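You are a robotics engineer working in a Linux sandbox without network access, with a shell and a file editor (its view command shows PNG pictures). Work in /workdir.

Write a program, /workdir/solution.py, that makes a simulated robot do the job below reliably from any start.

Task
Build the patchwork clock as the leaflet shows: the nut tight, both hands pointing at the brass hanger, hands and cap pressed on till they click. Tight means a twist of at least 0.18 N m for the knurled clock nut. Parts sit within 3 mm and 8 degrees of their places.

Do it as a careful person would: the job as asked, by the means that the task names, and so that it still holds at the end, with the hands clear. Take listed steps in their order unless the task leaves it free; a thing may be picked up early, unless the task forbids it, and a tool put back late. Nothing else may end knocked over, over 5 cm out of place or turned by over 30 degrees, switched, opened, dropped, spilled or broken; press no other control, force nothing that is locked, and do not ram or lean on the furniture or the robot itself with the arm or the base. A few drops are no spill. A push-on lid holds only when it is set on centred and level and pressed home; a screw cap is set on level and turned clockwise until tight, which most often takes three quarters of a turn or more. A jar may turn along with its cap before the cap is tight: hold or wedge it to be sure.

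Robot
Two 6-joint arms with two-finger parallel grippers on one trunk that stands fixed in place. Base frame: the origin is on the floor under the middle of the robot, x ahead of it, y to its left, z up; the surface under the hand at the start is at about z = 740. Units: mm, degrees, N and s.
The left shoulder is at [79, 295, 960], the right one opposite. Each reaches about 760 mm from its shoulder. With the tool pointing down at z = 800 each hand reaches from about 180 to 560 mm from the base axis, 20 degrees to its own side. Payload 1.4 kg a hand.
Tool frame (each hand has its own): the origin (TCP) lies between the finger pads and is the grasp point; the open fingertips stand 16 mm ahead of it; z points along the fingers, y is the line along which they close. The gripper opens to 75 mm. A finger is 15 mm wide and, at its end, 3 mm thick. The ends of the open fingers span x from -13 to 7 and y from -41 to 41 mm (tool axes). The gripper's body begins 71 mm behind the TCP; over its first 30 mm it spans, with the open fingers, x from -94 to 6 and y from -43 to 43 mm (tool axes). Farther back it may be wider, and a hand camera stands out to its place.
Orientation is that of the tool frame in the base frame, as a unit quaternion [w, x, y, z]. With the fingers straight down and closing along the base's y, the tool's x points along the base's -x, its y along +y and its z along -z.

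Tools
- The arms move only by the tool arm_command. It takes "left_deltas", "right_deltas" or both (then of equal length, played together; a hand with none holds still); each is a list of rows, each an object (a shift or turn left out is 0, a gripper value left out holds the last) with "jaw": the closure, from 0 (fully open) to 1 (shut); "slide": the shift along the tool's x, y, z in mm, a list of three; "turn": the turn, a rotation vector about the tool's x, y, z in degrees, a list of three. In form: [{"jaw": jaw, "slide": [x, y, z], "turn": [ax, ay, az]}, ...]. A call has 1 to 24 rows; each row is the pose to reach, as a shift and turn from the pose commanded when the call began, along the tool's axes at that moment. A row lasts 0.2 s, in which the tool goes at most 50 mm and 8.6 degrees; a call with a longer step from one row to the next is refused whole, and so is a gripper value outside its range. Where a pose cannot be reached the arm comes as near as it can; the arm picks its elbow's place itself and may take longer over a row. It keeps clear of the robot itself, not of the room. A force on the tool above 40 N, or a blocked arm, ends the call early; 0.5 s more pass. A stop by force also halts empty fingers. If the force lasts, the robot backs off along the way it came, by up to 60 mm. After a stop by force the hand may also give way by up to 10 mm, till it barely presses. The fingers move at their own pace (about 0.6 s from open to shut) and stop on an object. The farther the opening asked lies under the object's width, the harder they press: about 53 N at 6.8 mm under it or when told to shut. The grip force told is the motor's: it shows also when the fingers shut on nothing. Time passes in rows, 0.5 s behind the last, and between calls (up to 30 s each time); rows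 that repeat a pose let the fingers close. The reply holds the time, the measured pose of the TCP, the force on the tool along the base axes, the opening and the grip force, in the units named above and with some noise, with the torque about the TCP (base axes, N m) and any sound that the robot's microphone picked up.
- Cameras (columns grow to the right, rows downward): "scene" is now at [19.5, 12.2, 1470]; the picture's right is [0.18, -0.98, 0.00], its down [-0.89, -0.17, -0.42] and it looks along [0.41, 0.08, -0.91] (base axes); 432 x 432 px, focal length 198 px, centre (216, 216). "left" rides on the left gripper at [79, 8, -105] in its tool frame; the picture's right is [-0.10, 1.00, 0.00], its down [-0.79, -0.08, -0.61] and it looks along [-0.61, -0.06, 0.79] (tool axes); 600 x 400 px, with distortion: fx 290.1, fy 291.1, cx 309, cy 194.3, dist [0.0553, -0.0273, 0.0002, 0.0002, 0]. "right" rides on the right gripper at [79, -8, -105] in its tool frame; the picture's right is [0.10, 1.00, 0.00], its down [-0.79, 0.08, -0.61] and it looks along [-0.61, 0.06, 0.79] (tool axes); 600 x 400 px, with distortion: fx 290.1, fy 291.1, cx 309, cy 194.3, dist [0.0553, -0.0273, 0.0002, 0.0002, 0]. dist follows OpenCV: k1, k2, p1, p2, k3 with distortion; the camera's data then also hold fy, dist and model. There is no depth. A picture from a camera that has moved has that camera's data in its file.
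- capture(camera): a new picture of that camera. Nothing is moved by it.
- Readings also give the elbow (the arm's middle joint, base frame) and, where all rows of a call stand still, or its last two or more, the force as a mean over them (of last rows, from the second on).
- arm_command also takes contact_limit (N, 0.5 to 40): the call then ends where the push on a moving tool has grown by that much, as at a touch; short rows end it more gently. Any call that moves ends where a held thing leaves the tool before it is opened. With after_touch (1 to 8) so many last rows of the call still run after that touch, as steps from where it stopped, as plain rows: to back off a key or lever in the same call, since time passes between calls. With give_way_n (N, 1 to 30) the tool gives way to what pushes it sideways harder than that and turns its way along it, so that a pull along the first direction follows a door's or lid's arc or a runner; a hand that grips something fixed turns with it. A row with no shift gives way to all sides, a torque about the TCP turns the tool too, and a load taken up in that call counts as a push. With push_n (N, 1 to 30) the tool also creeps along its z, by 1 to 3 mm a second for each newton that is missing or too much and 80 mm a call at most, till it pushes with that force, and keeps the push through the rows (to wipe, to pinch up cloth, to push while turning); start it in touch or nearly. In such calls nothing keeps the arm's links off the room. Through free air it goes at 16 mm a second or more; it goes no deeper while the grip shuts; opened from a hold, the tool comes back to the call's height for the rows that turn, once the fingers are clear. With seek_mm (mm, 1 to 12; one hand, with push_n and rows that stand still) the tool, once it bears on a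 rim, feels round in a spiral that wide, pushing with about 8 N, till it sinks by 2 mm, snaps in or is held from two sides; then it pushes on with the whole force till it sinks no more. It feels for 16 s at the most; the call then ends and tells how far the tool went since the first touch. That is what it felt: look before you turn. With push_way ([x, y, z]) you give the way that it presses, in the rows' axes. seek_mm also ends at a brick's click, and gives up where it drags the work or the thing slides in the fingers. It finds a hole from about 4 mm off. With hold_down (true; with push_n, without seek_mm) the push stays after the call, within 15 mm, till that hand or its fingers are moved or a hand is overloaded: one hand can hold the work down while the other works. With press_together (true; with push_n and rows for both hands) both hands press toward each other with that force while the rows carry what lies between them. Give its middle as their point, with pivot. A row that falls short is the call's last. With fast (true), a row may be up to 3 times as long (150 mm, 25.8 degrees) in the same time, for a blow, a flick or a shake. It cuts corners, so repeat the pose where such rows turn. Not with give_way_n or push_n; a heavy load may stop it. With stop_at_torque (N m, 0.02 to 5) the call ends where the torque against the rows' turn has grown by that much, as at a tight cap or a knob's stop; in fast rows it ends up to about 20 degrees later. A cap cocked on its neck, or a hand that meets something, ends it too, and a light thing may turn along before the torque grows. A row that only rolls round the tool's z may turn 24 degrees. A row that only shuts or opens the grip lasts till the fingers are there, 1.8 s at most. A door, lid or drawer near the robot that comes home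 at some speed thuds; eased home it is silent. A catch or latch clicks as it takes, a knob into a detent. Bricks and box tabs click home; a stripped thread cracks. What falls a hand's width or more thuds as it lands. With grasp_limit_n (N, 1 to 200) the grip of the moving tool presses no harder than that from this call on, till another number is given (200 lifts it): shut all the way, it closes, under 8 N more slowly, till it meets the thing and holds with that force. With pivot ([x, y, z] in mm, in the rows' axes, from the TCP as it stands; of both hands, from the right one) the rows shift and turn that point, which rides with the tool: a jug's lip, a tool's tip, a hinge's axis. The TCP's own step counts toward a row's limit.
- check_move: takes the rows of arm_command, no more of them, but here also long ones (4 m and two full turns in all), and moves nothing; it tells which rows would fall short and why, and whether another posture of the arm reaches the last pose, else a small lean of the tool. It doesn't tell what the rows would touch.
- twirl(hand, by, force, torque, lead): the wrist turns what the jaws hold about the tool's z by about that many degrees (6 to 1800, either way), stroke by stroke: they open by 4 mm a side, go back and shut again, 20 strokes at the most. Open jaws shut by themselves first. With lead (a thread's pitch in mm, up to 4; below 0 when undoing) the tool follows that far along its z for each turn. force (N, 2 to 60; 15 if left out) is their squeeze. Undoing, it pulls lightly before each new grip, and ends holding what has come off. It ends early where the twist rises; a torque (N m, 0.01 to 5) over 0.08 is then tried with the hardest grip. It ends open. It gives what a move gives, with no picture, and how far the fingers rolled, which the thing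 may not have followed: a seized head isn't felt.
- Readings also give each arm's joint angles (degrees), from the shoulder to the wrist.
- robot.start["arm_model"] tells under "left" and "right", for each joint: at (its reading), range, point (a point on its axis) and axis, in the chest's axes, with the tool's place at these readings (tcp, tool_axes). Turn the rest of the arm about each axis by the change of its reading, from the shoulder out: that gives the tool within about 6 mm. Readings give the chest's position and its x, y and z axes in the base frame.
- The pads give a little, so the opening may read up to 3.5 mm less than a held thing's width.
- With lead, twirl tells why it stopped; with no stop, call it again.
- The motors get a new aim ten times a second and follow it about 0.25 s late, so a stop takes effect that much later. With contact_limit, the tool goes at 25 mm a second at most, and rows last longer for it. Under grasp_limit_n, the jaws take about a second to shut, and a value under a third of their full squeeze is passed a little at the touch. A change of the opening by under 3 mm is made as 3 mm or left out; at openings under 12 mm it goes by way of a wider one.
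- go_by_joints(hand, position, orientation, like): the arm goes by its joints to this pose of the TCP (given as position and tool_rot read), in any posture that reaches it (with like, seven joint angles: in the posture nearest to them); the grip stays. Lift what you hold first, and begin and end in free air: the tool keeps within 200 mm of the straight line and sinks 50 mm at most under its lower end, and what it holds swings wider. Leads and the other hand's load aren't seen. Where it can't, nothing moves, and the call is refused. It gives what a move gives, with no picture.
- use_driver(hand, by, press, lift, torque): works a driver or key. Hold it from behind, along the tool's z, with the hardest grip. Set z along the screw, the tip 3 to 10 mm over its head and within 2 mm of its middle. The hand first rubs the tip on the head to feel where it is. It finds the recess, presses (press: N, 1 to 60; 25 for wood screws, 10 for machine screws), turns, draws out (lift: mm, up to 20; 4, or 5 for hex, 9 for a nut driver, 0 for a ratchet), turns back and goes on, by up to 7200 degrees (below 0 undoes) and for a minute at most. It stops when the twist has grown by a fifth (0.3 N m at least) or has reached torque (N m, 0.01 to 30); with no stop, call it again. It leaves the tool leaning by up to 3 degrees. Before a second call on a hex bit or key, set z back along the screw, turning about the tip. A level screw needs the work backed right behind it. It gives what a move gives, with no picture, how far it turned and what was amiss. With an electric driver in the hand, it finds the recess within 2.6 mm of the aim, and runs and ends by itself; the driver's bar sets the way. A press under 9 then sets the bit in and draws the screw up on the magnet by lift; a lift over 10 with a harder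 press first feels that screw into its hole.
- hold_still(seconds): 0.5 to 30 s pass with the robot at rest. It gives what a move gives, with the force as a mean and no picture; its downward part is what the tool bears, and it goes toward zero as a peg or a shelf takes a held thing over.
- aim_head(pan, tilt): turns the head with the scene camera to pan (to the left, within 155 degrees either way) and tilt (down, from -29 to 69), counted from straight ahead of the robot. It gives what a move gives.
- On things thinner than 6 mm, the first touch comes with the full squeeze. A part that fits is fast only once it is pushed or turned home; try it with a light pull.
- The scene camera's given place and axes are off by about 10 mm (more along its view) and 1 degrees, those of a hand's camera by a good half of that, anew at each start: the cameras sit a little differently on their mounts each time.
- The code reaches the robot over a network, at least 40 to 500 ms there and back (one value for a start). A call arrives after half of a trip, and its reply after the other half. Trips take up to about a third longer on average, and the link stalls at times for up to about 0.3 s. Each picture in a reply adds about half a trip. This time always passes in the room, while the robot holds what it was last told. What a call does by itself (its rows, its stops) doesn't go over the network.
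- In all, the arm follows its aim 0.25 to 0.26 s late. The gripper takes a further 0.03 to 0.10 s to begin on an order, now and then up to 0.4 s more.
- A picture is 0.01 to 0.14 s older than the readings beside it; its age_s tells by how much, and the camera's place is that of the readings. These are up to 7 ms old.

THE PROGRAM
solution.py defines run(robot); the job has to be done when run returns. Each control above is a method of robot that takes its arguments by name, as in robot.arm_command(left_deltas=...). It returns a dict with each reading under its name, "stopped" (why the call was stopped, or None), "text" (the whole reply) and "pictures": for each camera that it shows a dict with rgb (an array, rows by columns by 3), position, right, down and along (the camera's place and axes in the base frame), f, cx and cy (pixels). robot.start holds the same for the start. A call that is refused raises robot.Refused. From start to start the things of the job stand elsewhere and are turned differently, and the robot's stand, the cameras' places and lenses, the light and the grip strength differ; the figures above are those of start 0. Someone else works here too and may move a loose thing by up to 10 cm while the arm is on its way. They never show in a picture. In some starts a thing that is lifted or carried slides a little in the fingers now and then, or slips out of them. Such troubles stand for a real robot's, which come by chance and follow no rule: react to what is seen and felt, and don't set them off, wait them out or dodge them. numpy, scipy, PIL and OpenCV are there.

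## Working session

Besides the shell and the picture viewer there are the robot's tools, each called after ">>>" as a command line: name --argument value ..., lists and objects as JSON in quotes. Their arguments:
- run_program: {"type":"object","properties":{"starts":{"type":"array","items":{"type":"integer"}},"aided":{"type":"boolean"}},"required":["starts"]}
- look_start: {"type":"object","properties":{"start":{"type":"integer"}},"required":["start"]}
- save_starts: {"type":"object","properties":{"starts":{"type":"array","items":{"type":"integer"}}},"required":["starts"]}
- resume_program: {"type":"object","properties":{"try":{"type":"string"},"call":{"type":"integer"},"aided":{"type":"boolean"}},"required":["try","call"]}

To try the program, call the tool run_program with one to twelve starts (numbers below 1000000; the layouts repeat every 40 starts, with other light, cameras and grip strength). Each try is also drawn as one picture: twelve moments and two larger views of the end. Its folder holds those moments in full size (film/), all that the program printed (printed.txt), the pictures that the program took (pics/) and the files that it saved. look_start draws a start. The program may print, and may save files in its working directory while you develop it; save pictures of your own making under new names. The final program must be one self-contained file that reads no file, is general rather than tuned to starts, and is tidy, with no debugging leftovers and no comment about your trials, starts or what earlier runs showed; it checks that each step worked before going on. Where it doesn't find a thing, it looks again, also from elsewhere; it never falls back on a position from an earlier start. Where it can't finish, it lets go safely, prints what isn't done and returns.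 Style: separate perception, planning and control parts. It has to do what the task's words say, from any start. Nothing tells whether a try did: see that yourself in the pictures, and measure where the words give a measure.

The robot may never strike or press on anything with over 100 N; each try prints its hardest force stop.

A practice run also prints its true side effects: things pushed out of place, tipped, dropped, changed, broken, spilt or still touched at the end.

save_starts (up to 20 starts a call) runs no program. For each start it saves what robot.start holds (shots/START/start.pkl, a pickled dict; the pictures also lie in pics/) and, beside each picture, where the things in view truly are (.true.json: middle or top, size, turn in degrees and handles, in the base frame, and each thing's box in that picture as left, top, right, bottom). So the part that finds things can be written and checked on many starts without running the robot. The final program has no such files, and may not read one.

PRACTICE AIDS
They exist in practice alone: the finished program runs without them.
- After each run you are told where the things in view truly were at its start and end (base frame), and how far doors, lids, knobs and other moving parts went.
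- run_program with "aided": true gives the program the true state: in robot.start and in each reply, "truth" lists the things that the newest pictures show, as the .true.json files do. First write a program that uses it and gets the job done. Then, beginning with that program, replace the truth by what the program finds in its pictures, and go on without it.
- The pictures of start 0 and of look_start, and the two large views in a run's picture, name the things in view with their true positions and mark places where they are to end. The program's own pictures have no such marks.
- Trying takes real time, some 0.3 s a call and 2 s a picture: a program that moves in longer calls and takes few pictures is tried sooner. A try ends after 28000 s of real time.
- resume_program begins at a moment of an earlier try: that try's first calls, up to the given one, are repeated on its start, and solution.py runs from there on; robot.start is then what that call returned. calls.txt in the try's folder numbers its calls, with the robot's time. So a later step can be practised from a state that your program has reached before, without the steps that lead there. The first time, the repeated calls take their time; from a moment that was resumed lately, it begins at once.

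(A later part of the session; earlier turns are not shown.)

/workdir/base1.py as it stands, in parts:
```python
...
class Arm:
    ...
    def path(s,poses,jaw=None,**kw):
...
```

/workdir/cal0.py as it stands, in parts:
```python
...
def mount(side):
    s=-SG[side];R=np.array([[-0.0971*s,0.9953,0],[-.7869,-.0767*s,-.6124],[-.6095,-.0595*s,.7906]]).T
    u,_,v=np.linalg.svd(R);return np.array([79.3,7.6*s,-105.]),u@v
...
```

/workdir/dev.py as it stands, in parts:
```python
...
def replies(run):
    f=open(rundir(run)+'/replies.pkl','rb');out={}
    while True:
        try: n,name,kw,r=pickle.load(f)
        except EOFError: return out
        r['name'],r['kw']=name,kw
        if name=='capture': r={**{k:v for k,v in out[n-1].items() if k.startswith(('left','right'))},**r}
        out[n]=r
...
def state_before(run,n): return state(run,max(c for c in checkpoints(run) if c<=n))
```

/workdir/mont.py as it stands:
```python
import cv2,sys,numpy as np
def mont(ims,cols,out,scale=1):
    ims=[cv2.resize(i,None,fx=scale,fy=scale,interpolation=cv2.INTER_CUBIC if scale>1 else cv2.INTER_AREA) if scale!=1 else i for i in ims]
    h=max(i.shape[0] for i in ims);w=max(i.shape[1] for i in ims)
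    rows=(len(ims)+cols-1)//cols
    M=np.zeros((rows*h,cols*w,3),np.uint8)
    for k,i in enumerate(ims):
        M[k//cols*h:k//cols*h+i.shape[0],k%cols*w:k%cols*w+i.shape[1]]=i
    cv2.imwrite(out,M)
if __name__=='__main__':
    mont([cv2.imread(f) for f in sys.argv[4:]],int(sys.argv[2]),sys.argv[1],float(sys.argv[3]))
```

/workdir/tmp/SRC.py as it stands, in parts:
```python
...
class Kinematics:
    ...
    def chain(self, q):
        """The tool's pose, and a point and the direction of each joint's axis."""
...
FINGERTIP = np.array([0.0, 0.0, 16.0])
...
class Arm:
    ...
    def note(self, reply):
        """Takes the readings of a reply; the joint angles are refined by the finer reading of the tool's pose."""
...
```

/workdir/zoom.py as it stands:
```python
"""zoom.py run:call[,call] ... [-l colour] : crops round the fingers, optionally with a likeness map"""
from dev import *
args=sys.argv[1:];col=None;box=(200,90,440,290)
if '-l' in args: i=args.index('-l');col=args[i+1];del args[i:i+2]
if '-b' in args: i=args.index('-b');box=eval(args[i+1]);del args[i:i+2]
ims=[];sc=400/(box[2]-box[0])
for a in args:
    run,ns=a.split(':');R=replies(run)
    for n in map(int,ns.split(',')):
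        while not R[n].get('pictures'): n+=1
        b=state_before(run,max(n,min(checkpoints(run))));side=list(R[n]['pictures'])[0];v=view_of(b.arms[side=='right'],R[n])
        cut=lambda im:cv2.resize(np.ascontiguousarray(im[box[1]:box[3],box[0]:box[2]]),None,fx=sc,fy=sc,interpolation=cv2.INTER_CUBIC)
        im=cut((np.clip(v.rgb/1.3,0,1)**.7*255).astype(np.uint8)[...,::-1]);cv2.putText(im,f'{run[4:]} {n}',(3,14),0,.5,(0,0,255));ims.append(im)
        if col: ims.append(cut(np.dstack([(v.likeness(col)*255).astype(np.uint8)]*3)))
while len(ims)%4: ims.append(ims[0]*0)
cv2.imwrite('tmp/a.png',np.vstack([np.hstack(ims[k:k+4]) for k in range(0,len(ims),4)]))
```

```bash
cd /workdir && W=200 ./lg 036_start0 "." 968 999 | grep -v "fit plate" | head -50; python zoom.py 036_start0:963,973,991,997 -b 230,100,390,230
```

```text
[968 1942s] PRESS -14.0 F [ 0.96 0.15 14.24] at [ 0.77 -0.67 22.61] lead -36 w 24.3
[970 1952s] TWIST -180 14.0 J6 defl 0.86 T [-0.02 0.05 0.18] F [ 3.88 -3.37 10.87] w 22.9 at [-0.78 -3.62 21.53]
[975 1962s] plate [ 1. 0.19 0.13 0.09 -0.31 -0.38]
[976 1964s] step J1+ want 1.38 got 1.08 (bias 0.12 lag 0.04 J4- want -1.79 got -0.55 (bias -0.20 lag 0.22 others 1.25
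[977 1966s] step J1+ want 0.87 got 0.60 (bias 0.17 lag 0.09 J4- want -1.30 got -0.31 (bias -0.26 lag 0.28 others 0.70
[978 1968s] step J1+ want 0.60 got 0.66 (bias 0.16 lag 0.08 J4- want -0.89 got -0.60 (bias -0.31 lag 0.33 others 0.48
[978 1968s] poised in 3 [1.07 1.58] gap 0.5
[979 1970s] squeeze 22.7
[979 1970s] GRIP [-0.43 0.23 23.59] yaw 1.9 [([426.0, 159.0, 777.0], -86.0, 0, ([411.0, 158.0, 788.0], -138.0, 0]
[980 1971s] PRESS -14.0 F [ 2.48 -0.51 15.28] at [ 0.17 0.37 22.45] lead -37 w 22.7
[981 1972s] TEXT arm_command stopped in row 3 (left hand: the torque grew by the amount asked; the commanded pose is now the measured one stopped in row 3 (left hand: the torque grew by the amount ask
[981 1972s] TROUBLE in twist the left arm stopped: stopped in row 3 (left hand: the torque grew by the amount asked; the commanded pose is now the measured one
[983 1975s] PRESS -14.0 F [-1.23 -0.22 14.27] at [ 0.41 -0.01 22.44] lead -37 w 22.7
[984 1977s] TWIST -7 14.0 J6 defl 1.37 T [ 0. -0.18 0.32] F [-6.29 1.71 16.38] w 22.7 at [-0.07 -2.03 22.13]
[985 1978s] TWIST -7 14.0 J6 defl 1.32 T [-0.08 -0.16 0.36] F [-5.31 2.36 16.17] w 22.7 at [-0.18 -2.16 22.12]
[986 1980s] TWIST -7 14.0 J6 defl 1.48 T [-0.02 -0.11 0.4 ] F [-5.87 2.28 16.1 ] w 22.7 at [-0.04 -2.21 22.11]
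[987 1982s] TWIST -7 14.0 J6 defl 1.38 T [-0.2 -0.44 0.36] F [-7.6 2.85 15.78] w 22.7 at [ 0.16 -2.32 22.32]
[988 1983s] TWIST -7 14.0 J6 defl 2.08 T [ 0.06 -0.06 0.49] F [-4.94 1.9 15.94] w 22.7 at [ 0.21 -2.38 22.38]
[988 1983s] SNUG False 0.26
[992 1988s] plate [-0.75 -0.92 0.38 -0.41 0.16 0.38]
[993 1990s] step J4- want 0.69 got 0.30 (bias -0.25 lag 0.27 others 0.18
[994 1993s] step J4- want 0.57 got 0.11 (bias -0.19 lag 0.21 others 0.04
[995 1995s] step J4- want 0.45 got 0.15 (bias -0.13 lag 0.15 others 0.06
[995 1995s] poised in 3 [1.75 1.67] gap 0.8
[996 2001s] squeeze 16.3
[996 2001s] TROUBLE in grip_on_shaft the fingers missed their hold at the shaft
[996 2001s] FREE_HANDS
[999 2007s] REVIEW_PLATE
```

View /workdir/tmp/a.png

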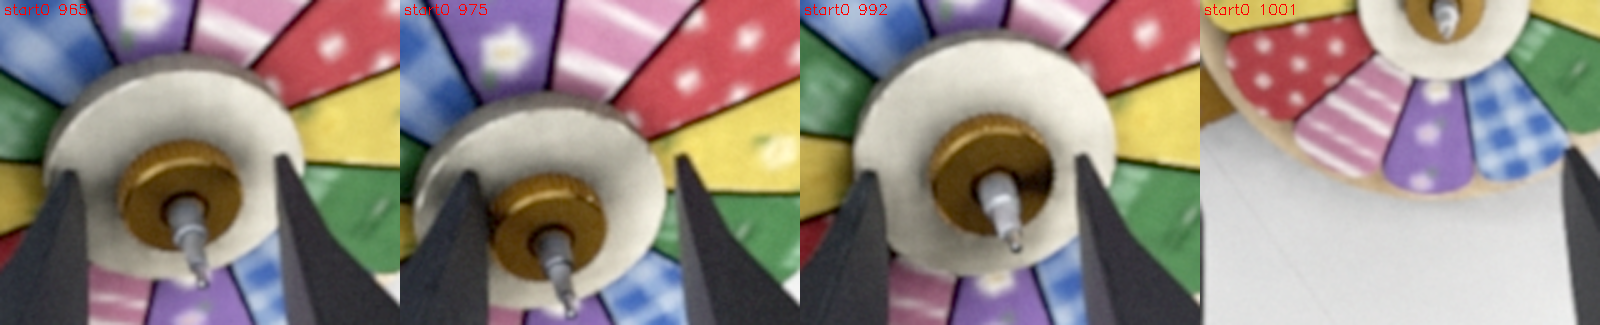

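```bash
cd /workdir && ls runs/036_start0 | grep -v state_ ; for s in 1 6 9 3 4 5 8 10 12; do echo "== $s"; W=230 ./lg 036_start$s "TROUBLE in grip|GRIP|TWIST -(1[0-9][0-9]|[0-9][0-9]|7) 14|SNUG|TROUBLE in twist" | sed -E 's/\(\[[0-9., ]*777.0\], (-?[0-9.]*), 0, \(\[[0-9.]*, [0-9.]*, /\1 nut /; s/ [0-9]+s\]/]/; s/F \[[^]]*\]//; s/TROUBLE in twist.*/STOP/' | grep -B7 -E "SNUG|TROUBLE" | cut -c1-130 | tail -n 22; done
```

```text
calls.txt
film
film.png
log.txt
pics
printed.txt
replies.pkl
solution.py
== 1
[879] TWIST -180 14.0 J6 defl 0.06 T [-0.37 0.37 0.13]  w 23.0 at [ 1.04 -2.78 20.38]
[886] GRIP [-0.45 -0.37 23.59] yaw 5.4 [([368.0, -29.0, 777.0], -84.0, 0, ([353.0, -31.0, 789.0], -23.0, 0]
[889] TWIST -180 14.0 J6 defl 0.29 T [-0.33 0.37 0.1 ]  w 23.0 at [ 1.22 -2.31 20.32]
[896] GRIP [-0.78 -0.65 23.68] yaw 5.3 [([367.0, -30.0, 777.0], -84.0, 0, ([352.0, -31.0, 789.0], 157.0, 0]
[899] TWIST -180 14.0 J6 defl -0.03 T [-0.21 0.26 0.1 ]  w 23.0 at [ 1.1 -3.25 20.43]
[909] GRIP [-0.51 -0.43 23.63] yaw 5.4 [([367.0, -30.0, 777.0], -84.0, 0, ([352.0, -31.0, 788.0], -22.0, 0]
[912] TWIST -180 14.0 J6 defl 1.46 T [-0.12 0.03 0.38]  w 22.7 at [ 2.68 -4.48 20.56]
[921] TROUBLE in grip_on_shaft the fingers missed their hold at the shaft
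[935] GRIP [-0.23 -0.2 23.5 ] yaw 4.3 [([366.0, -29.0, 777.0], -85.0, 0, ([351.0, -31.0, 788.0], 157.0, 0]
[937] STOP
[940] TWIST -7 14.0 J6 defl 2.53 T [0.02 0.02 0.39]  w 22.3 at [-0.26 -0.75 21.57]
[941] TWIST -7 14.0 J6 defl 2.68 T [-0.06 0.03 0.34]  w 22.3 at [-0.13 -0.82 21.5 ]
[942] TWIST -7 14.0 J6 defl 2.89 T [ 0.03 -0.06 0.41]  w 22.3 at [-0.09 -1.21 21.16]
[942] SNUG True 0.30
== 6
[726] TWIST -180 14.0 J6 defl 0.51 T [0.24 0.57 0.16]  w 23.0 at [ 0.2 -3.3 21.38]
[735] GRIP [-0.19 0.1 23.53] yaw 1.5 [-90.0 nut 789.0], 128.0, 0]
[738] TWIST -180 14.0 J6 defl 0.18 T [0.23 0.53 0.12]  w 23.0 at [-1.45 -3.67 20.77]
[746] GRIP [-0.85 0.47 23.67] yaw 1.5 [-90.0 nut 789.0], -52.0, 0]
[749] TWIST -180 14.0 J6 defl -0.32 T [0.3 0.49 0.11]  w 22.8 at [-1.52 -3.19 21.16]
[757] GRIP [-0.57 0.31 23.62] yaw 1.4 [-90.0 nut 789.0], 128.0, 0]
[760] TWIST -180 14.0 J6 defl -0.05 T [0.32 0.57 0.13]  w 22.8 at [-0.81 -3.48 21.16]
[768] TROUBLE in grip_on_shaft the fingers missed their hold at the shaft
[784] GRIP [ 0.09 -0.05 23.5 ] yaw 1.9 [-89.0 nut 788.0], -50.0, 0]
[786] STOP
[789] TWIST -7 14.0 J6 defl 2.24 T [0.28 0.28 0.36]  w 22.3 at [-0.67 -3.59 21.77]
[790] TWIST -7 14.0 J6 defl 2.27 T [0.15 0.01 0.38]  w 22.3 at [-0.67 -3.91 21.65]
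[791] TWIST -7 14.0 J6 defl 2.61 T [ 0.1 -0.12 0.44]  w 22.3 at [-0.84 -3.85 21.54]
[791] SNUG True 0.33
== 9
[901] TWIST -180 14.0 J6 defl -0.06 T [0.27 0.21 0.08]  w 22.9 at [ 0.06 -2.69 21.53]
[907] GRIP [ 0.08 -0.05 23.49] yaw -16.9 [-105.0 nut 789.0], -67.0, 0]
[910] TWIST -180 14.0 J6 defl 0.59 T [0.27 0.31 0.08]  w 22.9 at [-0.07 -2.12 21.47]
[918] GRIP [-0.72 0.4 23.63] yaw -17.0 [-105.0 nut 789.0], 113.0, 0]
[921] TWIST -180 14.0 J6 defl 0.10 T [0.37 0.27 0.07]  w 22.9 at [-0.77 -1.82 21.48]
[928] GRIP [-0.65 0.36 23.64] yaw -17.0 [-105.0 nut 789.0], -67.0, 0]
[931] TWIST -180 14.0 J6 defl -0.23 T [0.14 0.06 0.09]  w 22.9 at [-0.96 -2.58 21.57]
[944] TROUBLE in grip_on_shaft the fingers missed their hold at the shaft
[962] GRIP [ 0.16 -0.06 23.5 ] yaw -17.1 [-105.0 nut 788.0], 110.0, 0]
[965] TWIST -180 14.0 J6 defl 1.95 T [0.02 0.29 0.33]  w 22.4 at [-0.93 -4.21 21.38]
[971] GRIP [-0.06 0.02 23.5 ] yaw -17.1 [-105.0 nut 788.0], -55.0, 0]
[973] STOP
[976] TWIST -7 14.0 J6 defl 2.83 T [-0.22 -0.46 0.53]  w 22.4 at [-1.59 -0.33 22.08]
[976] SNUG True 0.39
== 3
[838] GRIP [-0.14 -0.23 23.52] yaw -77.3 [-168.0 nut 789.0], -133.0, 0]
[841] TWIST -180 14.0 J6 defl -0.02 T [0.23 0.32 0.08]  w 22.7 at [ 1.03 -1.33 21.59]
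[847] GRIP [ 0.01 0.01 23.5 ] yaw -77.1 [-168.0 nut 788.0], 46.0, 0]
[850] TWIST -180 14.0 J6 defl 2.45 T [-0.15 -0.04 0.43]  w 22.7 at [ 1.02 -1.14 20.84]
[856] GRIP [-0.43 -0.68 23.61] yaw -77.3 [-168.0 nut 788.0], -131.0, 0]
[858] STOP
[861] TWIST -7 14.0 J6 defl 2.75 T [0.22 0.07 0.53]  w 22.6 at [ 1.58 -0.64 23.04]
[861] SNUG True 0.37
== 4
[1570] TWIST -180 14.0 J6 defl -0.11 T [ 0.12 -0.11 0.09]  w 22.6 at [-1.74 -2.19 21.23]
[1577] GRIP [-0.12 0.15 23.53] yaw 13.7 [-75.0 nut 788.0], 164.0, 0]
[1580] TWIST -180 14.0 J6 defl 1.70 T [0.1 0.15 0.39]  w 22.6 at [-1.49 -1.06 20.4 ]
[1588] GRIP [-0.1 0.13 23.53] yaw 14.0 [-77.0 nut 788.0], -14.0, 0]
[1590] STOP
[1593] TWIST -7 14.0 J6 defl 1.89 T [0.13 0.08 0.42]  w 22.6 at [-0.08 -2.07 21.7 ]
[1594] TWIST -7 14.0 J6 defl 2.47 T [-0.03 0.04 0.43]  w 22.6 at [-0.07 -2.19 21.78]
[1594] SNUG True 0.32
== 5
[1211] GRIP [-0.65 0.69 23.63] yaw 11.9 [-76.0 nut 788.0], 79.0, 0]
[1213] STOP
[1216] TWIST -7 14.0 J6 defl 1.03 T [-0.03 0.06 0.25]  w 22.8 at [-0.1 0.54 21.77]
[1217] TWIST -7 14.0 J6 defl 1.44 T [-0.16 -0.13 0.29]  w 22.8 at [-0.02 0.86 21.39]
[1218] TWIST -7 14.0 J6 defl 1.79 T [-0.2 -0.18 0.31]  w 22.5 at [ 0.06 0.19 21.47]
[1219] TWIST -7 14.0 J6 defl 2.24 T [-0.02 0.04 0.33]  w 22.5 at [-0.06 -0.23 21.53]
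[1220] TWIST -7 14.0 J6 defl 2.59 T [-0.1 -0.05 0.37]  w 22.5 at [-0.14 -0.1 21.4 ]
[1220] SNUG False 0.26
[1226] GRIP [ 0.53 -0.56 23.43] yaw 11.9 [-78.0 nut 788.0], -99.0, 0]
[1228] STOP
[1231] TWIST -7 14.0 J6 defl 2.88 T [-0.06 -0.26 0.51]  w 22.5 at [-0.25 -2.16 22.93]
[1231] SNUG True 0.39
== 8
[1171] GRIP [ 0.23 0.64 23.64] yaw 90.0 [0.0 nut 788.0], -44.0, 0]
[1173] STOP
[1176] TWIST -7 14.0 J6 defl 1.33 T [0.08 0.39 0.37]  w 22.8 at [-5.08 0.59 20.97]
[1177] TWIST -7 14.0 J6 defl 1.61 T [0.02 0.23 0.37]  w 22.8 at [-5.02 1.16 20.91]
[1178] TWIST -7 14.0 J6 defl 2.00 T [0.13 0.34 0.42]  w 22.8 at [-4.83 1.39 20.94]
[1179] TWIST -7 14.0 J6 defl 1.91 T [0.04 0.24 0.5 ]  w 22.8 at [-4.61 2.01 19.62]
[1180] TWIST -7 14.0 J6 defl 2.41 T [-0.08 0.17 0.51]  w 22.8 at [-4.54 1.83 19.96]
[1180] SNUG True 0.31
== 10
[1028] GRIP [-0.31 0.27 23.59] yaw -0.7 [-90.0 nut 789.0], 116.0, 0]
[1031] TWIST -180 14.0 J6 defl 0.02 T [-0.03 -0.23 0.08]  w 22.8 at [-0.59 -0.82 21.11]
[1040] GRIP [-0.11 0.09 23.53] yaw -0.4 [-90.0 nut 788.0], -63.0, 0]
[1043] TWIST -180 14.0 J6 defl 1.02 T [0.55 0.57 0.26]  w 16.4 at [-4.56 -1.97 23.5 ]
[1049] GRIP [-0.34 0.26 23.58] yaw -2.7 [-95.0 nut 788.0], 118.0, 0]
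[1051] STOP
[1054] TWIST -7 14.0 J6 defl 2.34 T [-0.3 -0.4 0.53]  w 15.7 at [11.38 -6.53 24.25]
[1054] SNUG True 0.30
== 12
[1047] GRIP [-0.12 0.02 23.52] yaw -6.2 [-97.0 nut 788.0], 50.0, 0]
[1049] STOP
[1052] TWIST -7 14.0 J6 defl 1.33 T [0.05 0.5 0.38]  w 22.7 at [-0.74 -4.03 19.91]
[1053] TWIST -7 14.0 J6 defl 1.57 T [0.02 0.15 0.37]  w 22.8 at [-1.12 -3.58 20. ]
[1054] TWIST -7 14.0 J6 defl 1.77 T [-0.01 0.18 0.4 ]  w 22.8 at [-1.49 -3.53 20. ]
[1055] TWIST -7 14.0 J6 defl 2.15 T [0.02 0.23 0.47]  w 22.8 at [-1.68 -3.62 18.45]
[1056] TWIST -7 14.0 J6 defl 2.50 T [-0.12 0.06 0.42]  w 22.8 at [-1.68 -3.71 18.63]
[1056] SNUG True 0.31
```

```bash
cd /workdir && W=260 ./lg 036_start2 "." 913 946 | grep -v -E "fit |step J" | head -60
```

```text
[913 1757s] plate [-0.79 -3.09 0.51 -0.65 -0.05 -0.21]
[913 1757s] SEATED purple petal True 1 
[913 1757s] CHECKPOINT 913 plan purple petal
[913 1757s] PLAN (purple petal, right, lean, 35, exact, False, cramp 0, from, [ 589.94, -259.14, 740. ], to, [ 270., -100., 740.], RELAY, q, [ 6., 51., -2., 7., -7., 11.], [ 32., 29., 36., 33., 34., -105.] 0.5s
[915 1765s] travel miss left [-1.57 -0.89 -0.12 -0.49 0.49 -0.53]
[915 1765s] PICK
[917 1774s] travel miss right [ 1.27 9.55 -10.5 2.8 -0.69 -0.07]
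[918 1774s] sight [ 2.7 -0.2 -4.32 0. 0. -0.69]
[919 1776s] line miss [ 5.28 7.77 -7.06 2.12 -1.49 0.03] F [-7.45 -0.63 2.71]
[921 1779s] line miss [ 5.15 9.16 -0.58 2.13 -1.47 0.21] F [ 1.26 -0.58 3.57]
[932 1801s] TROUBLE in poise something is in the way of the right hand
[932 1801s] FREE_HANDS
[932 1801s] REVIEW_PLATE
[933 1806s] TEXT arm_command None right hand out of reach, approached as far as the arm can: row 22 (row 22: the arm would meet the robots body; short by 10.0 mm and 2.0 degrees
[934 1807s] TEXT arm_command None right hand out of reach, approached as far as the arm can: row 1 (row 1: the arm would meet the robots body; short by 5.0 mm and 2.0 degrees
[935 1808s] travel miss right [ 77.85 170.71 -93.06 17.26 -53.75 -21.26]
[937 1814s] travel miss left [ 2.23 -1.84 3.77 -0.43 -0.44 0.31]
[939 1818s] travel miss left [-0.21 -1.28 -1.06 -0.43 0.1 0.29]
[941 1824s] travel miss left [-2.78 1.38 0.92 0.01 0.52 -0.41]
[942 1824s] SEATED red petal True 3 
[942 1824s] SEATED red petal True 3 
[942 1824s] SEATED yellow petal True 3 
[942 1824s] SEATED yellow petal True 3 
[942 1824s] SEATED green petal True 3 
[942 1824s] SEATED green petal True 3 
[942 1824s] SEATED blue petal True 3 
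[942 1824s] SEATED blue petal True 3 
[942 1824s] SEATED purple petal True 3 
[942 1824s] SEARCH
[942 1824s] INSPECT
[943 1830s] travel miss left [-2.08 -0.07 -1.47 -0.24 0.67 -0.82]
[944 1833s] TEXT arm_command None right hand out of reach, approached as far as the arm can: row 13 (row 13: joint 4 at its end (1 is at the shoulder; short by 10.0 mm and 5.0 degrees
[945 1835s] TEXT arm_command None right hand out of reach, approached as far as the arm can: row 4 (row 4: joint 4 at its end (1 is at the shoulder; short by 10.0 mm and 4.0 degrees
[945 1835s] travel miss right [104.27 245.21 -39.16 88.91 -21.11 -57.87]
[946 1835s] REFUSED arm_command row 15 steps farther than a row can; nothing moved
[946 1835s] TROUBLE in travel a move of the right arm was refused: row 15 steps farther than a row can; nothing moved
[946 1835s] FREE_HANDS
[946 1835s] REVIEW_PLATE
[946 1835s] REFUSED arm_command row 15 steps farther than a row can; nothing moved
[946 1835s] TROUBLE in travel a move of the right arm was refused: row 15 steps farther than a row can; nothing moved
[946 1835s] FREE_HANDS
[946 1835s] REVIEW_PLATE
[946 1835s] REFUSED arm_command row 15 steps farther than a row can; nothing moved
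[946 1835s] TROUBLE in travel a move of the right arm was refused: row 15 steps farther than a row can; nothing moved
[946 1835s] FREE_HANDS
[946 1835s] REVIEW_PLATE
[946 1835s] REFUSED arm_command row 15 steps farther than a row can; nothing moved
[946 1835s] TROUBLE in travel a move of the right arm was refused: row 15 steps farther than a row can; nothing moved
[946 1835s] FREE_HANDS
[946 1835s] REVIEW_PLATE
[946 1835s] REFUSED arm_command row 15 steps farther than a row can; nothing moved
[946 1835s] TROUBLE in travel a move of the right arm was refused: row 15 steps farther than a row can; nothing moved
[946 1835s] FREE_HANDS
[946 1835s] REVIEW_PLATE
[946 1835s] REFUSED arm_command row 15 steps farther than a row can; nothing moved
[946 1835s] TROUBLE in travel a move of the right arm was refused: row 15 steps farther than a row can; nothing moved
[946 1835s] FREE_HANDS
[946 1835s] REVIEW_PLATE
[946 1835s] REFUSED arm_command row 15 steps farther than a row can; nothing moved
[946 1835s] TROUBLE in travel a move of the right arm was refused: row 15 steps farther than a row can; nothing moved
```

```bash
cd /workdir && grep -h "TEXT" runs/036_start*/log.txt | sed -E 's/^\[[0-9]+ [0-9]+s\] +//; s/[0-9.]+/N/g' | cut -c1-170 | sort | uniq -c | sort -rn | head -30; echo; W=250 ./lg 036_start2 "TEXT|travel miss right" 500 918 | tail -32;
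```

```text
    415 TEXT arm_command None hardest press of base, trunk or arm so far: N N
     24 TEXT check_move None every row is in reach
     16 TEXT arm_command None the right forearm leant on something, up to N N | hardest press of base, trunk or arm so far: N N
     12 TEXT arm_command None heard: snap
     11 TEXT arm_command stopped in row N (left hand): the torque grew by the amount asked; the commanded pose is now the measured one stopped in row N (left hand): the torque gr
     10 TEXT arm_command None the right forearm leant on something, up to N N
      6 TEXT arm_command None right hand out of reach, approached as far as the arm can: row N (row N: the arm would meet the robot's body; short by N mm and N degrees)
      4 TEXT check_move None left hand would fall short: row N (row N: joint N at its end (N is at the shoulder); short by N mm and N degrees; another posture of the arm reaches 
      2 TEXT go_by_joints None hardest press of base, trunk or arm so far: N N
      2 TEXT arm_command stopped in row N (right hand): the arm was blocked (forearm on something outside); the commanded pose is now the measured one the right forearm leant on 
      2 TEXT arm_command None right hand out of reach, approached as far as the arm can: row N (row N: joint N at its end (N is at the shoulder); short by N mm and N degrees)
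      1 TEXT go_by_joints None the right forearm leant on something, up to N N | hardest press of base, trunk or arm so far: N N
      1 TEXT check_move None right hand would fall short: row N (row N: the arm would meet the robot's body; short by N mm and N degrees; no clear posture reaches the last pose f
      1 TEXT check_move None left hand would fall short: row N (row N: the arm would meet the robot's body; short by N mm and N degrees; no clear posture reaches the last pose fr
      1 TEXT arm_command stopped in row N (right hand): the torque grew by the amount asked; the commanded pose is now the measured one stopped in row N (right hand): the torque 
      1 TEXT arm_command stopped in row N (right hand): the held thing left the tool; the commanded pose is now the measured one stopped in row N (right hand): the held thing lef
      1 TEXT arm_command stopped in row N (right hand): the arm was blocked; the commanded pose is now the measured one the right forearm leant on something, up to N N | hardest 
      1 TEXT arm_command stopped in row N (left hand): the held thing left the tool; the commanded pose is now the measured one stopped in row N (left hand): the held thing left 
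      1 TEXT arm_command None left hand out of reach, approached as far as the arm can: row N (row N: the arm can't take that pose from this posture; short by N mm and N degrees)
      1 TEXT arm_command None left hand out of reach, approached as far as the arm can: row N (row N: joint N at its end (N is at the shoulder); short by N mm and N degrees) | ha
      1 TEXT arm_command None heard: snap | hardest press of base, trunk or arm so far: N N

[583 1135s] travel miss right [ 0.7 -0.48 0.38 -0.31 -0.02 -0.11]
[585 1141s] travel miss right [-0.52 0.42 -1.26 -0.05 0.04 0.13]
[587 1146s] travel miss right [ 0.45 -0.58 -0.07 -0.04 -0.06 -0.3 ]
[589 1152s] travel miss right [ 0.43 -1. 0.23 0. -0.11 -0.13]
[599 1169s] TEXT arm_command stopped in row 9 (right hand: the held thing left the tool; the commanded pose is now the measured one stopped in row 9 (right hand: the held thing left the tool; the commanded pose is now the measured one
[604 1182s] travel miss right [-1.39 -0.18 0.36 0.02 0.32 0.06]
[613 1208s] travel miss right [ 0.82 -0.78 -0.09 -0.15 -0.2 0.08]
[615 1213s] travel miss right [-0.72 1.04 -0.5 -0.05 0.01 0.13]
[617 1218s] travel miss right [ 0.81 -1.08 -0.1 0.08 -0.22 -0.07]
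[619 1226s] travel miss right [-1.37 0.35 -0.15 -0.01 0.23 0. ]
[646 1291s] travel miss right [ 0.68 0.17 0.34 -0.31 -0.09 -0. ]
[648 1296s] travel miss right [ 0.04 0.31 -0.44 0.07 0.19 -0.15]
[650 1301s] travel miss right [ 0.87 -0.42 0.15 0.08 0.02 -0.29]
[652 1308s] travel miss right [ 0.45 -2.08 -0.44 -0.12 0.14 -0.13]
[668 1340s] travel miss right [-1.34 -0.79 -1.71 -0.18 0.12 0.19]
[706 1391s] travel miss right [-1.38 1.98 0.19 0.33 0.18 -0.08]
[736 1457s] TEXT check_move None every row is in reach
[738 1464s] travel miss right [-1.89 0.53 -2.07 0.3 0.44 -0.05]
[750 1487s] travel miss right [ 0.18 -0.22 -2.15 0.1 -0.06 -0.18]
[765 1505s] TEXT arm_command None right hand out of reach, approached as far as the arm can: row 2 (row 2: the arm would meet the robots body; short by 4.0 mm and 1.0 degrees
[769 1509s] TEXT arm_command None right hand out of reach, approached as far as the arm can: row 3 (row 3: the arm would meet the robots body; short by 4.0 mm and 1.0 degrees
[781 1532s] travel miss right [ -1.58 5.04 -21.78 3.2 -0.28 -0.11]
[782 1532s] TEXT check_move None every row is in reach
[878 1694s] TEXT check_move None every row is in reach
[917 1774s] travel miss right [ 1.27 9.55 -10.5 2.8 -0.69 -0.07]
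```

```bash
cd /workdir && W=250 ./lg 036_start1 "TEXT|travel miss|PLAN|PRESS_ON|line miss" 1090 1185 | tail -40; cat harness.py | head -70
```

```text
[1090 2290s] TEXT arm_command None heard: snap
[1096 2299s] PLAN (minute hand, right, lean, 35, exact, True, cramp 0, from, [ 288.85, -516.19, 740. ], to, [351.83, -33.76, 801.5 ], seat, q, [-35., 21., 54., -11., -25., 42.], [ 46., 19., 37., 1., -12., 18.] 0.1s
[1098 2308s] travel miss right [ 0.89 1.39 0.56 0.38 -0.4 0.27]
[1100 2311s] line miss [0.13 0.18 0.4 0.26 0.03 0.17] F [1.27 0.9 3.09]
[1102 2314s] line miss [ 1.52 0.27 1.27 0.1 -0.1 0.11] F [ 0.43 -0.53 3.39]
[1121 2352s] travel miss right [ 1.02 1.08 0.25 0.37 -0.12 -0.08]
[1123 2355s] line miss [-0.12 0.12 -0.33 0.03 0.12 -0.19] F [1.16 0.26 3.01]
[1125 2358s] line miss [-0.96 -0.33 -1.68 -0.27 0.28 -0.1 ] F [ 0.73 -0.53 2.53]
[1127 2360s] line miss [-0.19 0.39 0.13 -0.01 0.03 0.02] F [0.44 0.32 3.02]
[1128 2363s] line miss [-0.05 0.4 0.47 -0.03 -0.05 0.04] F [0.56 0.66 3.04]
[1129 2365s] line miss [ 0.2 0.16 3.42 -0.12 0.06 0.02] F [-0.15 0.24 6.41]
[1130 2368s] line miss [ 0.42 -0.01 5.8 -0.02 -0.09 0.08] F [-1.45 -0.83 9.04]
[1137 2378s] TEXT arm_command None right hand out of reach, approached as far as the arm can: row 2 (row 2: the arm would meet the robots body; short by 7.0 mm and 1.0 degrees
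[1138 2379s] TEXT arm_command None right hand out of reach, approached as far as the arm can: row 1 (row 1: the arm would meet the robots body; short by 5.0 mm and 1.0 degrees
[1144 2388s] PRESS_ON
[1145 2393s] travel miss right [ 9.49 10.01 20.79 3.18 -4.01 -0.14]
[1147 2399s] line miss [12.93 13. 21.42 3.87 -4.23 0.2 ] F [0.32 0.53 2.67]
[1161 2427s] travel miss right [ 4.12 5.63 1.63 3.44 -4.44 -0.19]
[1164 2434s] travel miss right [ 7.41 6.53 17. 3.08 -3.72 0.15]
[1166 2439s] travel miss right [ 7.77 8.47 20.51 3.5 -4.19 0.16]
[1167 2439s] PRESS_ON
[1168 2446s] travel miss right [11.39 11.32 18.49 3.49 -3.92 -0.23]
[1170 2452s] line miss [13.09 11.13 19.69 3.29 -3.87 -0.25] F [0.72 0.1 2.84]
[1184 2480s] travel miss right [ 4.3 6.19 0.93 3.56 -4.12 -0.17]


# ======================================================================== DEV HARNESS
import pickle, io, base64, time, functools, traceback, re, os, zlib
np.set_printoptions(precision=2, suppress=True, linewidth=220)
LOGF = None
def log(*a):
    global LOGF
    if LOGF is None: LOGF = open('log.txt', 'w')
    print(f'[{SPY.n} {SPY.clock:.0f}s]', *a, file=LOGF); LOGF.flush()
class Spy:
    def __init__(s, robot, n=0):
        s.truth = []; s.limit = globals().get('LIMIT', 1300)
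        s.robot, s.start, s.Refused, s.n, s.pics, s.clock = robot, robot.start, robot.Refused, n, 0, 0
        s.f = open('replies.pkl', 'wb'); s.keep(('start', {}, robot.start)); s.last = robot.start
    def keep(s, item):
        name, kw, r = item
        r = dict(r); r['pictures'] = {c: {**p, 'rgb': cv2.imencode('.png', p['rgb'], [cv2.IMWRITE_PNG_COMPRESSION, 1])[1]} for c, p in r.get('pictures', {}).items()}
        pickle.dump((s.n, name, kw, r), s.f); s.f.flush()
    def __getattr__(s, name):
        f = getattr(s.robot, name)
        def call(**kw):
            if s.n > s.limit: raise RuntimeError('call limit')
            try: r = f(**kw)
            except s.Refused as e:
                log('REFUSED', name, e); raise
            s.n += 1; s.clock = r.get('clock', s.clock); s.keep((name, kw, r)); s.last = r
            if r.get('truth'): s.truth = r['truth']
            extra = [l for l in r['text'].splitlines() if not re.match(r'^(clock|left_|right_|chest|head pan|stops so far|pictures?\b|\w+ joints allow)', l.strip()) and l.strip()]
            if name != 'capture' and (extra or r['stopped']): log('  TEXT', name, r['stopped'], ' | '.join(extra)[:400])
            return r
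        return call
def _shared():
    d = {}
    for i, k in enumerate(KINDS):
        d['K%d' % i] = k
        for j, g in enumerate(GRIPS[k]): d['G%d_%d' % (i, j)] = g
        for j, g in enumerate(PINCHES[k]): d['P%d_%d' % (i, j)] = g
    for i, s in enumerate(PETAL_SEATS): d['S%d' % i] = s
    for k, s in globals().get('SEATS', {}).items():
        for j, t in enumerate(s):
            if not k.is_petal: d['T%s%d' % (k.name, j)] = t
    return d
def dump_state(b):
    ids = {id(v): k for k, v in _shared().items() if k[0] not in 'GP'}; ids[id(SPY)] = 'robot'
    for k, v in globals().items():
        if isinstance(v, type) and v.__module__ == Pose.__module__: ids[id(v)] = 'C' + k
    class P(pickle.Pickler):
        def persistent_id(s, o): return ids.get(id(o))
    f = io.BytesIO(); P(f, 2).dump(b); return f.getvalue()
def load_state(data, robot=None):
    d = _shared(); d['robot'] = robot
    class U(pickle.Unpickler):
        def persistent_load(s, k): return globals()[k[1:]] if k[0] == 'C' else d.get(k, GRIPS[PETALS[0]][0])
    b = U(io.BytesIO(data)).load()
    for k, v in vars(Scene()).items(): vars(b.scene).setdefault(k, v)
    return b
def checkpoint(b, tag=''):
    open('state_%d.pkl' % SPY.n, 'wb').write(dump_state(b)); log('CHECKPOINT', SPY.n, tag)
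def wrap_(owner, name, before=None, after=None):
    g = globals(); f = g.get(name) if owner is None else getattr(g.get(owner), name, None)
    if f is None: return
    @functools.wraps(f)
    def w(*a, **k):
        c = before(*a, **k) if before else None
        try: r = f(*a, **k)
        except Trouble as e:
            if not getattr(e, 'told', 0): e.told = 1; log('TROUBLE in', name, e)
            raise
        if after: after(r, c, *a, **k)
```

```bash
cd /workdir && W=260 ./lg 036_start9 "TEXT|travel miss|PLAN|PRESS_ON|line miss|TROUBLE|sight" 1050 1170 | grep -v "None hardest" | head -50; grep -l "leant" runs/036*/log.txt; grep -h "hardest" runs/036*/log.txt | sed -E 's/.*so far: //' | sort | uniq -c
```

```text
[1050 2084s] TEXT arm_command None heard: snap
[1054 2091s] PLAN (minute hand, right, lean, 5, exact, True, cramp 0, from, [ 321.23, -573.14, 740. ], to, [354.93, 34.35, 801.5 ], seat, q, [-50., 38., 17., 36., -5., 100.], [ 52., 45., -12., 57., 5., -91.] 3.2s
[1056 2102s] travel miss left [-1.01 -1.06 1.58 0.39 0.12 0.12]
[1058 2113s] TEXT arm_command None the right forearm leant on something, up to 10 N
[1058 2113s] travel miss right [ 3.51 0.71 7.69 -0.9 -1.24 0.34]
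[1059 2113s] sight [-3.53 -1.39 -0. 0. 0. -1.34]
[1060 2116s] TEXT arm_command None the right forearm leant on something, up to 18 N
[1060 2116s] line miss [ 13.84 -11.84 31.05 -4.22 -3.33 0.55] F [-2.3 7.8 11.81]
[1062 2120s] TEXT arm_command None the right forearm leant on something, up to 22 N
[1062 2120s] line miss [ 16.23 -13.43 36.3 -4.46 -4.19 0.02] F [-5.88 10.69 13.42]
[1063 2122s] TEXT arm_command None the right forearm leant on something, up to 24 N
[1064 2125s] TEXT arm_command None the right forearm leant on something, up to 26 N
[1065 2127s] TEXT arm_command None the right forearm leant on something, up to 25 N
[1066 2129s] TEXT arm_command None the right forearm leant on something, up to 25 N
[1067 2131s] TEXT arm_command None the right forearm leant on something, up to 24 N
[1068 2134s] TEXT arm_command None the right forearm leant on something, up to 29 N
[1069 2136s] TEXT arm_command None the right forearm leant on something, up to 28 N
[1070 2138s] TEXT arm_command None the right forearm leant on something, up to 37 N | hardest press of base, trunk or arm so far: 33 N
[1071 2140s] TEXT arm_command None the right forearm leant on something, up to 32 N | hardest press of base, trunk or arm so far: 33 N
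[1072 2143s] TEXT arm_command None the right forearm leant on something, up to 26 N | hardest press of base, trunk or arm so far: 33 N
[1073 2145s] TEXT arm_command None the right forearm leant on something, up to 30 N | hardest press of base, trunk or arm so far: 33 N
[1073 2145s] TROUBLE in poise something is in the way of the right hand
[1074 2146s] TEXT arm_command None the right forearm leant on something, up to 28 N | hardest press of base, trunk or arm so far: 33 N
[1075 2148s] TEXT arm_command None the right forearm leant on something, up to 17 N | hardest press of base, trunk or arm so far: 33 N
[1076 2151s] TEXT arm_command None the right forearm leant on something, up to 6 N | hardest press of base, trunk or arm so far: 33 N
[1079 2163s] travel miss right [-1.94 2.25 0.28 0.03 0.12 -0.34]
[1081 2170s] travel miss left [-2.57 -0.43 -0.07 -0.21 0.27 0.13]
[1083 2175s] travel miss left [ 0.25 2.01 -3.3 0.78 0.06 0.87]
[1086 2182s] travel miss left [-1.06 1.37 -0.93 -0.08 0.3 0.23]
[1089 2193s] travel miss left [-0.78 0.83 -0.72 0.53 0.45 0.21]
[1090 2196s] travel miss right [-3.64 4.72 -1.49 -0.08 0.95 0.16]
[1092 2200s] travel miss right [-2.41 3.93 -4.03 0.8 0.37 0.04]
[1094 2205s] travel miss right [-0.52 0.95 -1.02 0.26 0.25 -0.08]
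[1095 2205s] PLAN (minute hand, right, lean, 20, exact, True, cramp 0, from, [ 320.93, -577.24, 740. ], to, [353.9 , 32.47, 801.5 ], seat, q, [-44., 42., 10., 44., -19., 108.], [ 46., 46., -14., 60., 20., -97.] 2.6s
[1096 2213s] travel miss right [-5.98 3.96 -1.77 0.72 0.6 0.01]
[1097 2213s] sight [-3.36 3.92 -0.03 0. 0. -0.5 ]
[1098 2215s] TEXT arm_command stopped in row 7 (right hand: the arm was blocked (forearm on something outside; the commanded pose is now the measured one the right forearm leant on something, up to 12 N | hardest press of base, trunk or arm so far: 33 N | stop
[1098 2215s] TROUBLE in line the right arm stopped: stopped in row 7 (right hand: the arm was blocked (forearm on something outside; the commanded pose is now the measured one
[1104 2230s] travel miss right [-1.01 -1.04 3.12 -0.04 -0.04 -0.01]
[1106 2236s] travel miss left [ 6.54 0.5 -2.42 -0.09 0.1 0.23]
[1108 2241s] travel miss left [ 5.02 1.24 -2.13 0.89 -0.12 1.18]
[1111 2248s] travel miss left [ 4.62 -0.12 -0.23 -0.08 -0.07 0.4 ]
[1112 2248s] PLAN (minute hand, right, lean, 5, exact, True, cramp 0, from, [ 317.57, -573.32, 740. ], to, [354.47, 33.15, 801.5 ], seat, q, [-51., 38., 17., 35., -5., 101.], [ 52., 45., -11., 56., 5., -91.] 3.1s
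[1114 2260s] travel miss left [ 3.52 0.09 -0.92 0.89 0.03 0.5 ]
[1116 2271s] TEXT arm_command None the right forearm leant on something, up to 11 N | hardest press of base, trunk or arm so far: 33 N
[1116 2271s] travel miss right [ 4.88 1.32 8.6 -0.48 -1.07 1.01]
[1117 2271s] sight [-0.03 -1.44 0. 0. 0. -0.24]
[1118 2274s] TEXT arm_command None the right forearm leant on something, up to 18 N | hardest press of base, trunk or arm so far: 33 N
[1118 2274s] line miss [ 12.34 -11.4 31.94 -3.35 -2.84 0.3 ] F [-2.5 9.16 13.16]
[1120 2279s] TEXT arm_command None the right forearm leant on something, up to 20 N | hardest press of base, trunk or arm so far: 33 N
runs/036_start9/log.txt
     41 33 N
      1 33 N | stopped in row 7 (right hand): the arm was blocked (forearm on something outside); the commanded pose is now the measured one
      1 38 N
    395 44 N
      1 44 N | stopped in row 1 (right hand): the arm was blocked (forearm on something outside); the commanded pose is now the measured one
      1 44 N | stopped in row 7 (right hand): the arm was blocked; the commanded pose is now the measured one
```

```bash
cd /workdir && cat > tmp/t.py <<'EOF'
import sys;sys.path.insert(0,'/workdir')
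from dev import *
R=replies('036_start9')
for n in (1058,1060,1062,1096,1098,1116,1118):
    r=R[n];print(n,r['right_position'],r['right_joint angles'],r['right_elbow'])
    b=state_before('036_start9',1054);a=b.arms[1];a.note(r);t,p,ax=a.kin.chain(a.q);print('   pitch',p[3],'wrist',p[4],'cam',t(a.mount.p),'tip',t(FINGERTIP))
ims=[cv2.imdecode(R[0]['pictures']['scene']['rgb'],1)[...,::-1].copy()]
print(R[0]['pictures'].keys())
mont([cv2.imdecode(list(R[n]['pictures'].values())[0]['rgb'],1)[...,::-1].copy() for n in (1059,1091,1093,1095)],2,'tmp/a.png',1)
EOF
python tmp/t.py; ls runs/036_start9/film
```

```text
1058 [347.6, -565.0, 810.8] [-47.7, 30.9, 0.0, 104.9, 41.1, 93.2, 99.4] [165.1, -414.8, 1186.0]
   pitch [ 297.09 -582.78 1049.22] wrist [ 297.61 -583.4   975.23] cam [ 401.49 -515.28  910.78] tip [ 325.81 -572.28  790.16]
1060 [354.9, -578.7, 805.0] [-48.0, 31.5, 0.0, 106.0, 35.6, 93.7, 100.2] [166.1, -417.2, 1185.1]
   pitch [ 294.26 -582.7  1041.74] wrist [ 297.92 -587.12  967.96] cam [ 405.54 -524.79  903.78] tip [ 333.21 -587.16  783.77]
1062 [357.6, -579.8, 804.2] [-48.0, 31.5, 0.0, 106.4, 34.6, 93.2, 101.2] [166.1, -417.2, 1185.1]
   pitch [ 293.72 -582.1  1040.18] wrist [ 297.88 -587.12  966.46] cam [ 407.53 -526.85  903.78] tip [ 335.98 -588.35  782.84]
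1096 [340.4, -564.1, 799.8] [-41.7, 35.7, 0.0, 98.7, 50.0, 107.7, 107.2] [190.1, -415.9, 1173.8]
   pitch [ 340.62 -571.9  1041.86] wrist [ 334.22 -565.69  968.4 ] cam [ 418.32 -507.39  872.94] tip [ 313.93 -573.58  782.13]
1098 [346.0, -562.7, 780.9] [-41.0, 38.1, 0.0, 99.8, 46.1, 107.7, 107.7] [198.0, -420.0, 1168.0]
   pitch [ 344.35 -568.6  1022.94] wrist [ 338.33 -562.92  949.4 ] cam [ 422.87 -505.09  854.04] tip [ 319.45 -572.57  763.07]
1116 [345.3, -564.8, 811.7] [-47.9, 30.8, 0.0, 104.9, 41.7, 93.1, 99.5] [164.1, -414.9, 1187.0]
   pitch [ 295.58 -583.89 1050.12] wrist [ 295.73 -584.06  976.13] cam [ 399.95 -516.26  911.9 ] tip [ 323.5  -571.76  791.07]
1118 [353.3, -578.7, 805.7] [-48.2, 31.8, 0.0, 105.1, 37.2, 93.5, 100.2] [165.8, -419.2, 1184.1]
   pitch [ 294.88 -585.88 1042.97] wrist [ 297.71 -589.32  969.11] cam [ 405.06 -526.49  904.96] tip [ 331.41 -586.7   784.64]
dict_keys(['scene', 'right', 'left'])
00_0s.png
01_84s.png
02_137s.png
03_312s.png
04_607s.png
05_934s.png
06_1150s.png
07_1570s.png
08_2145s.png
09_2777s.png
10_3080s.png
11_3449s.png
```

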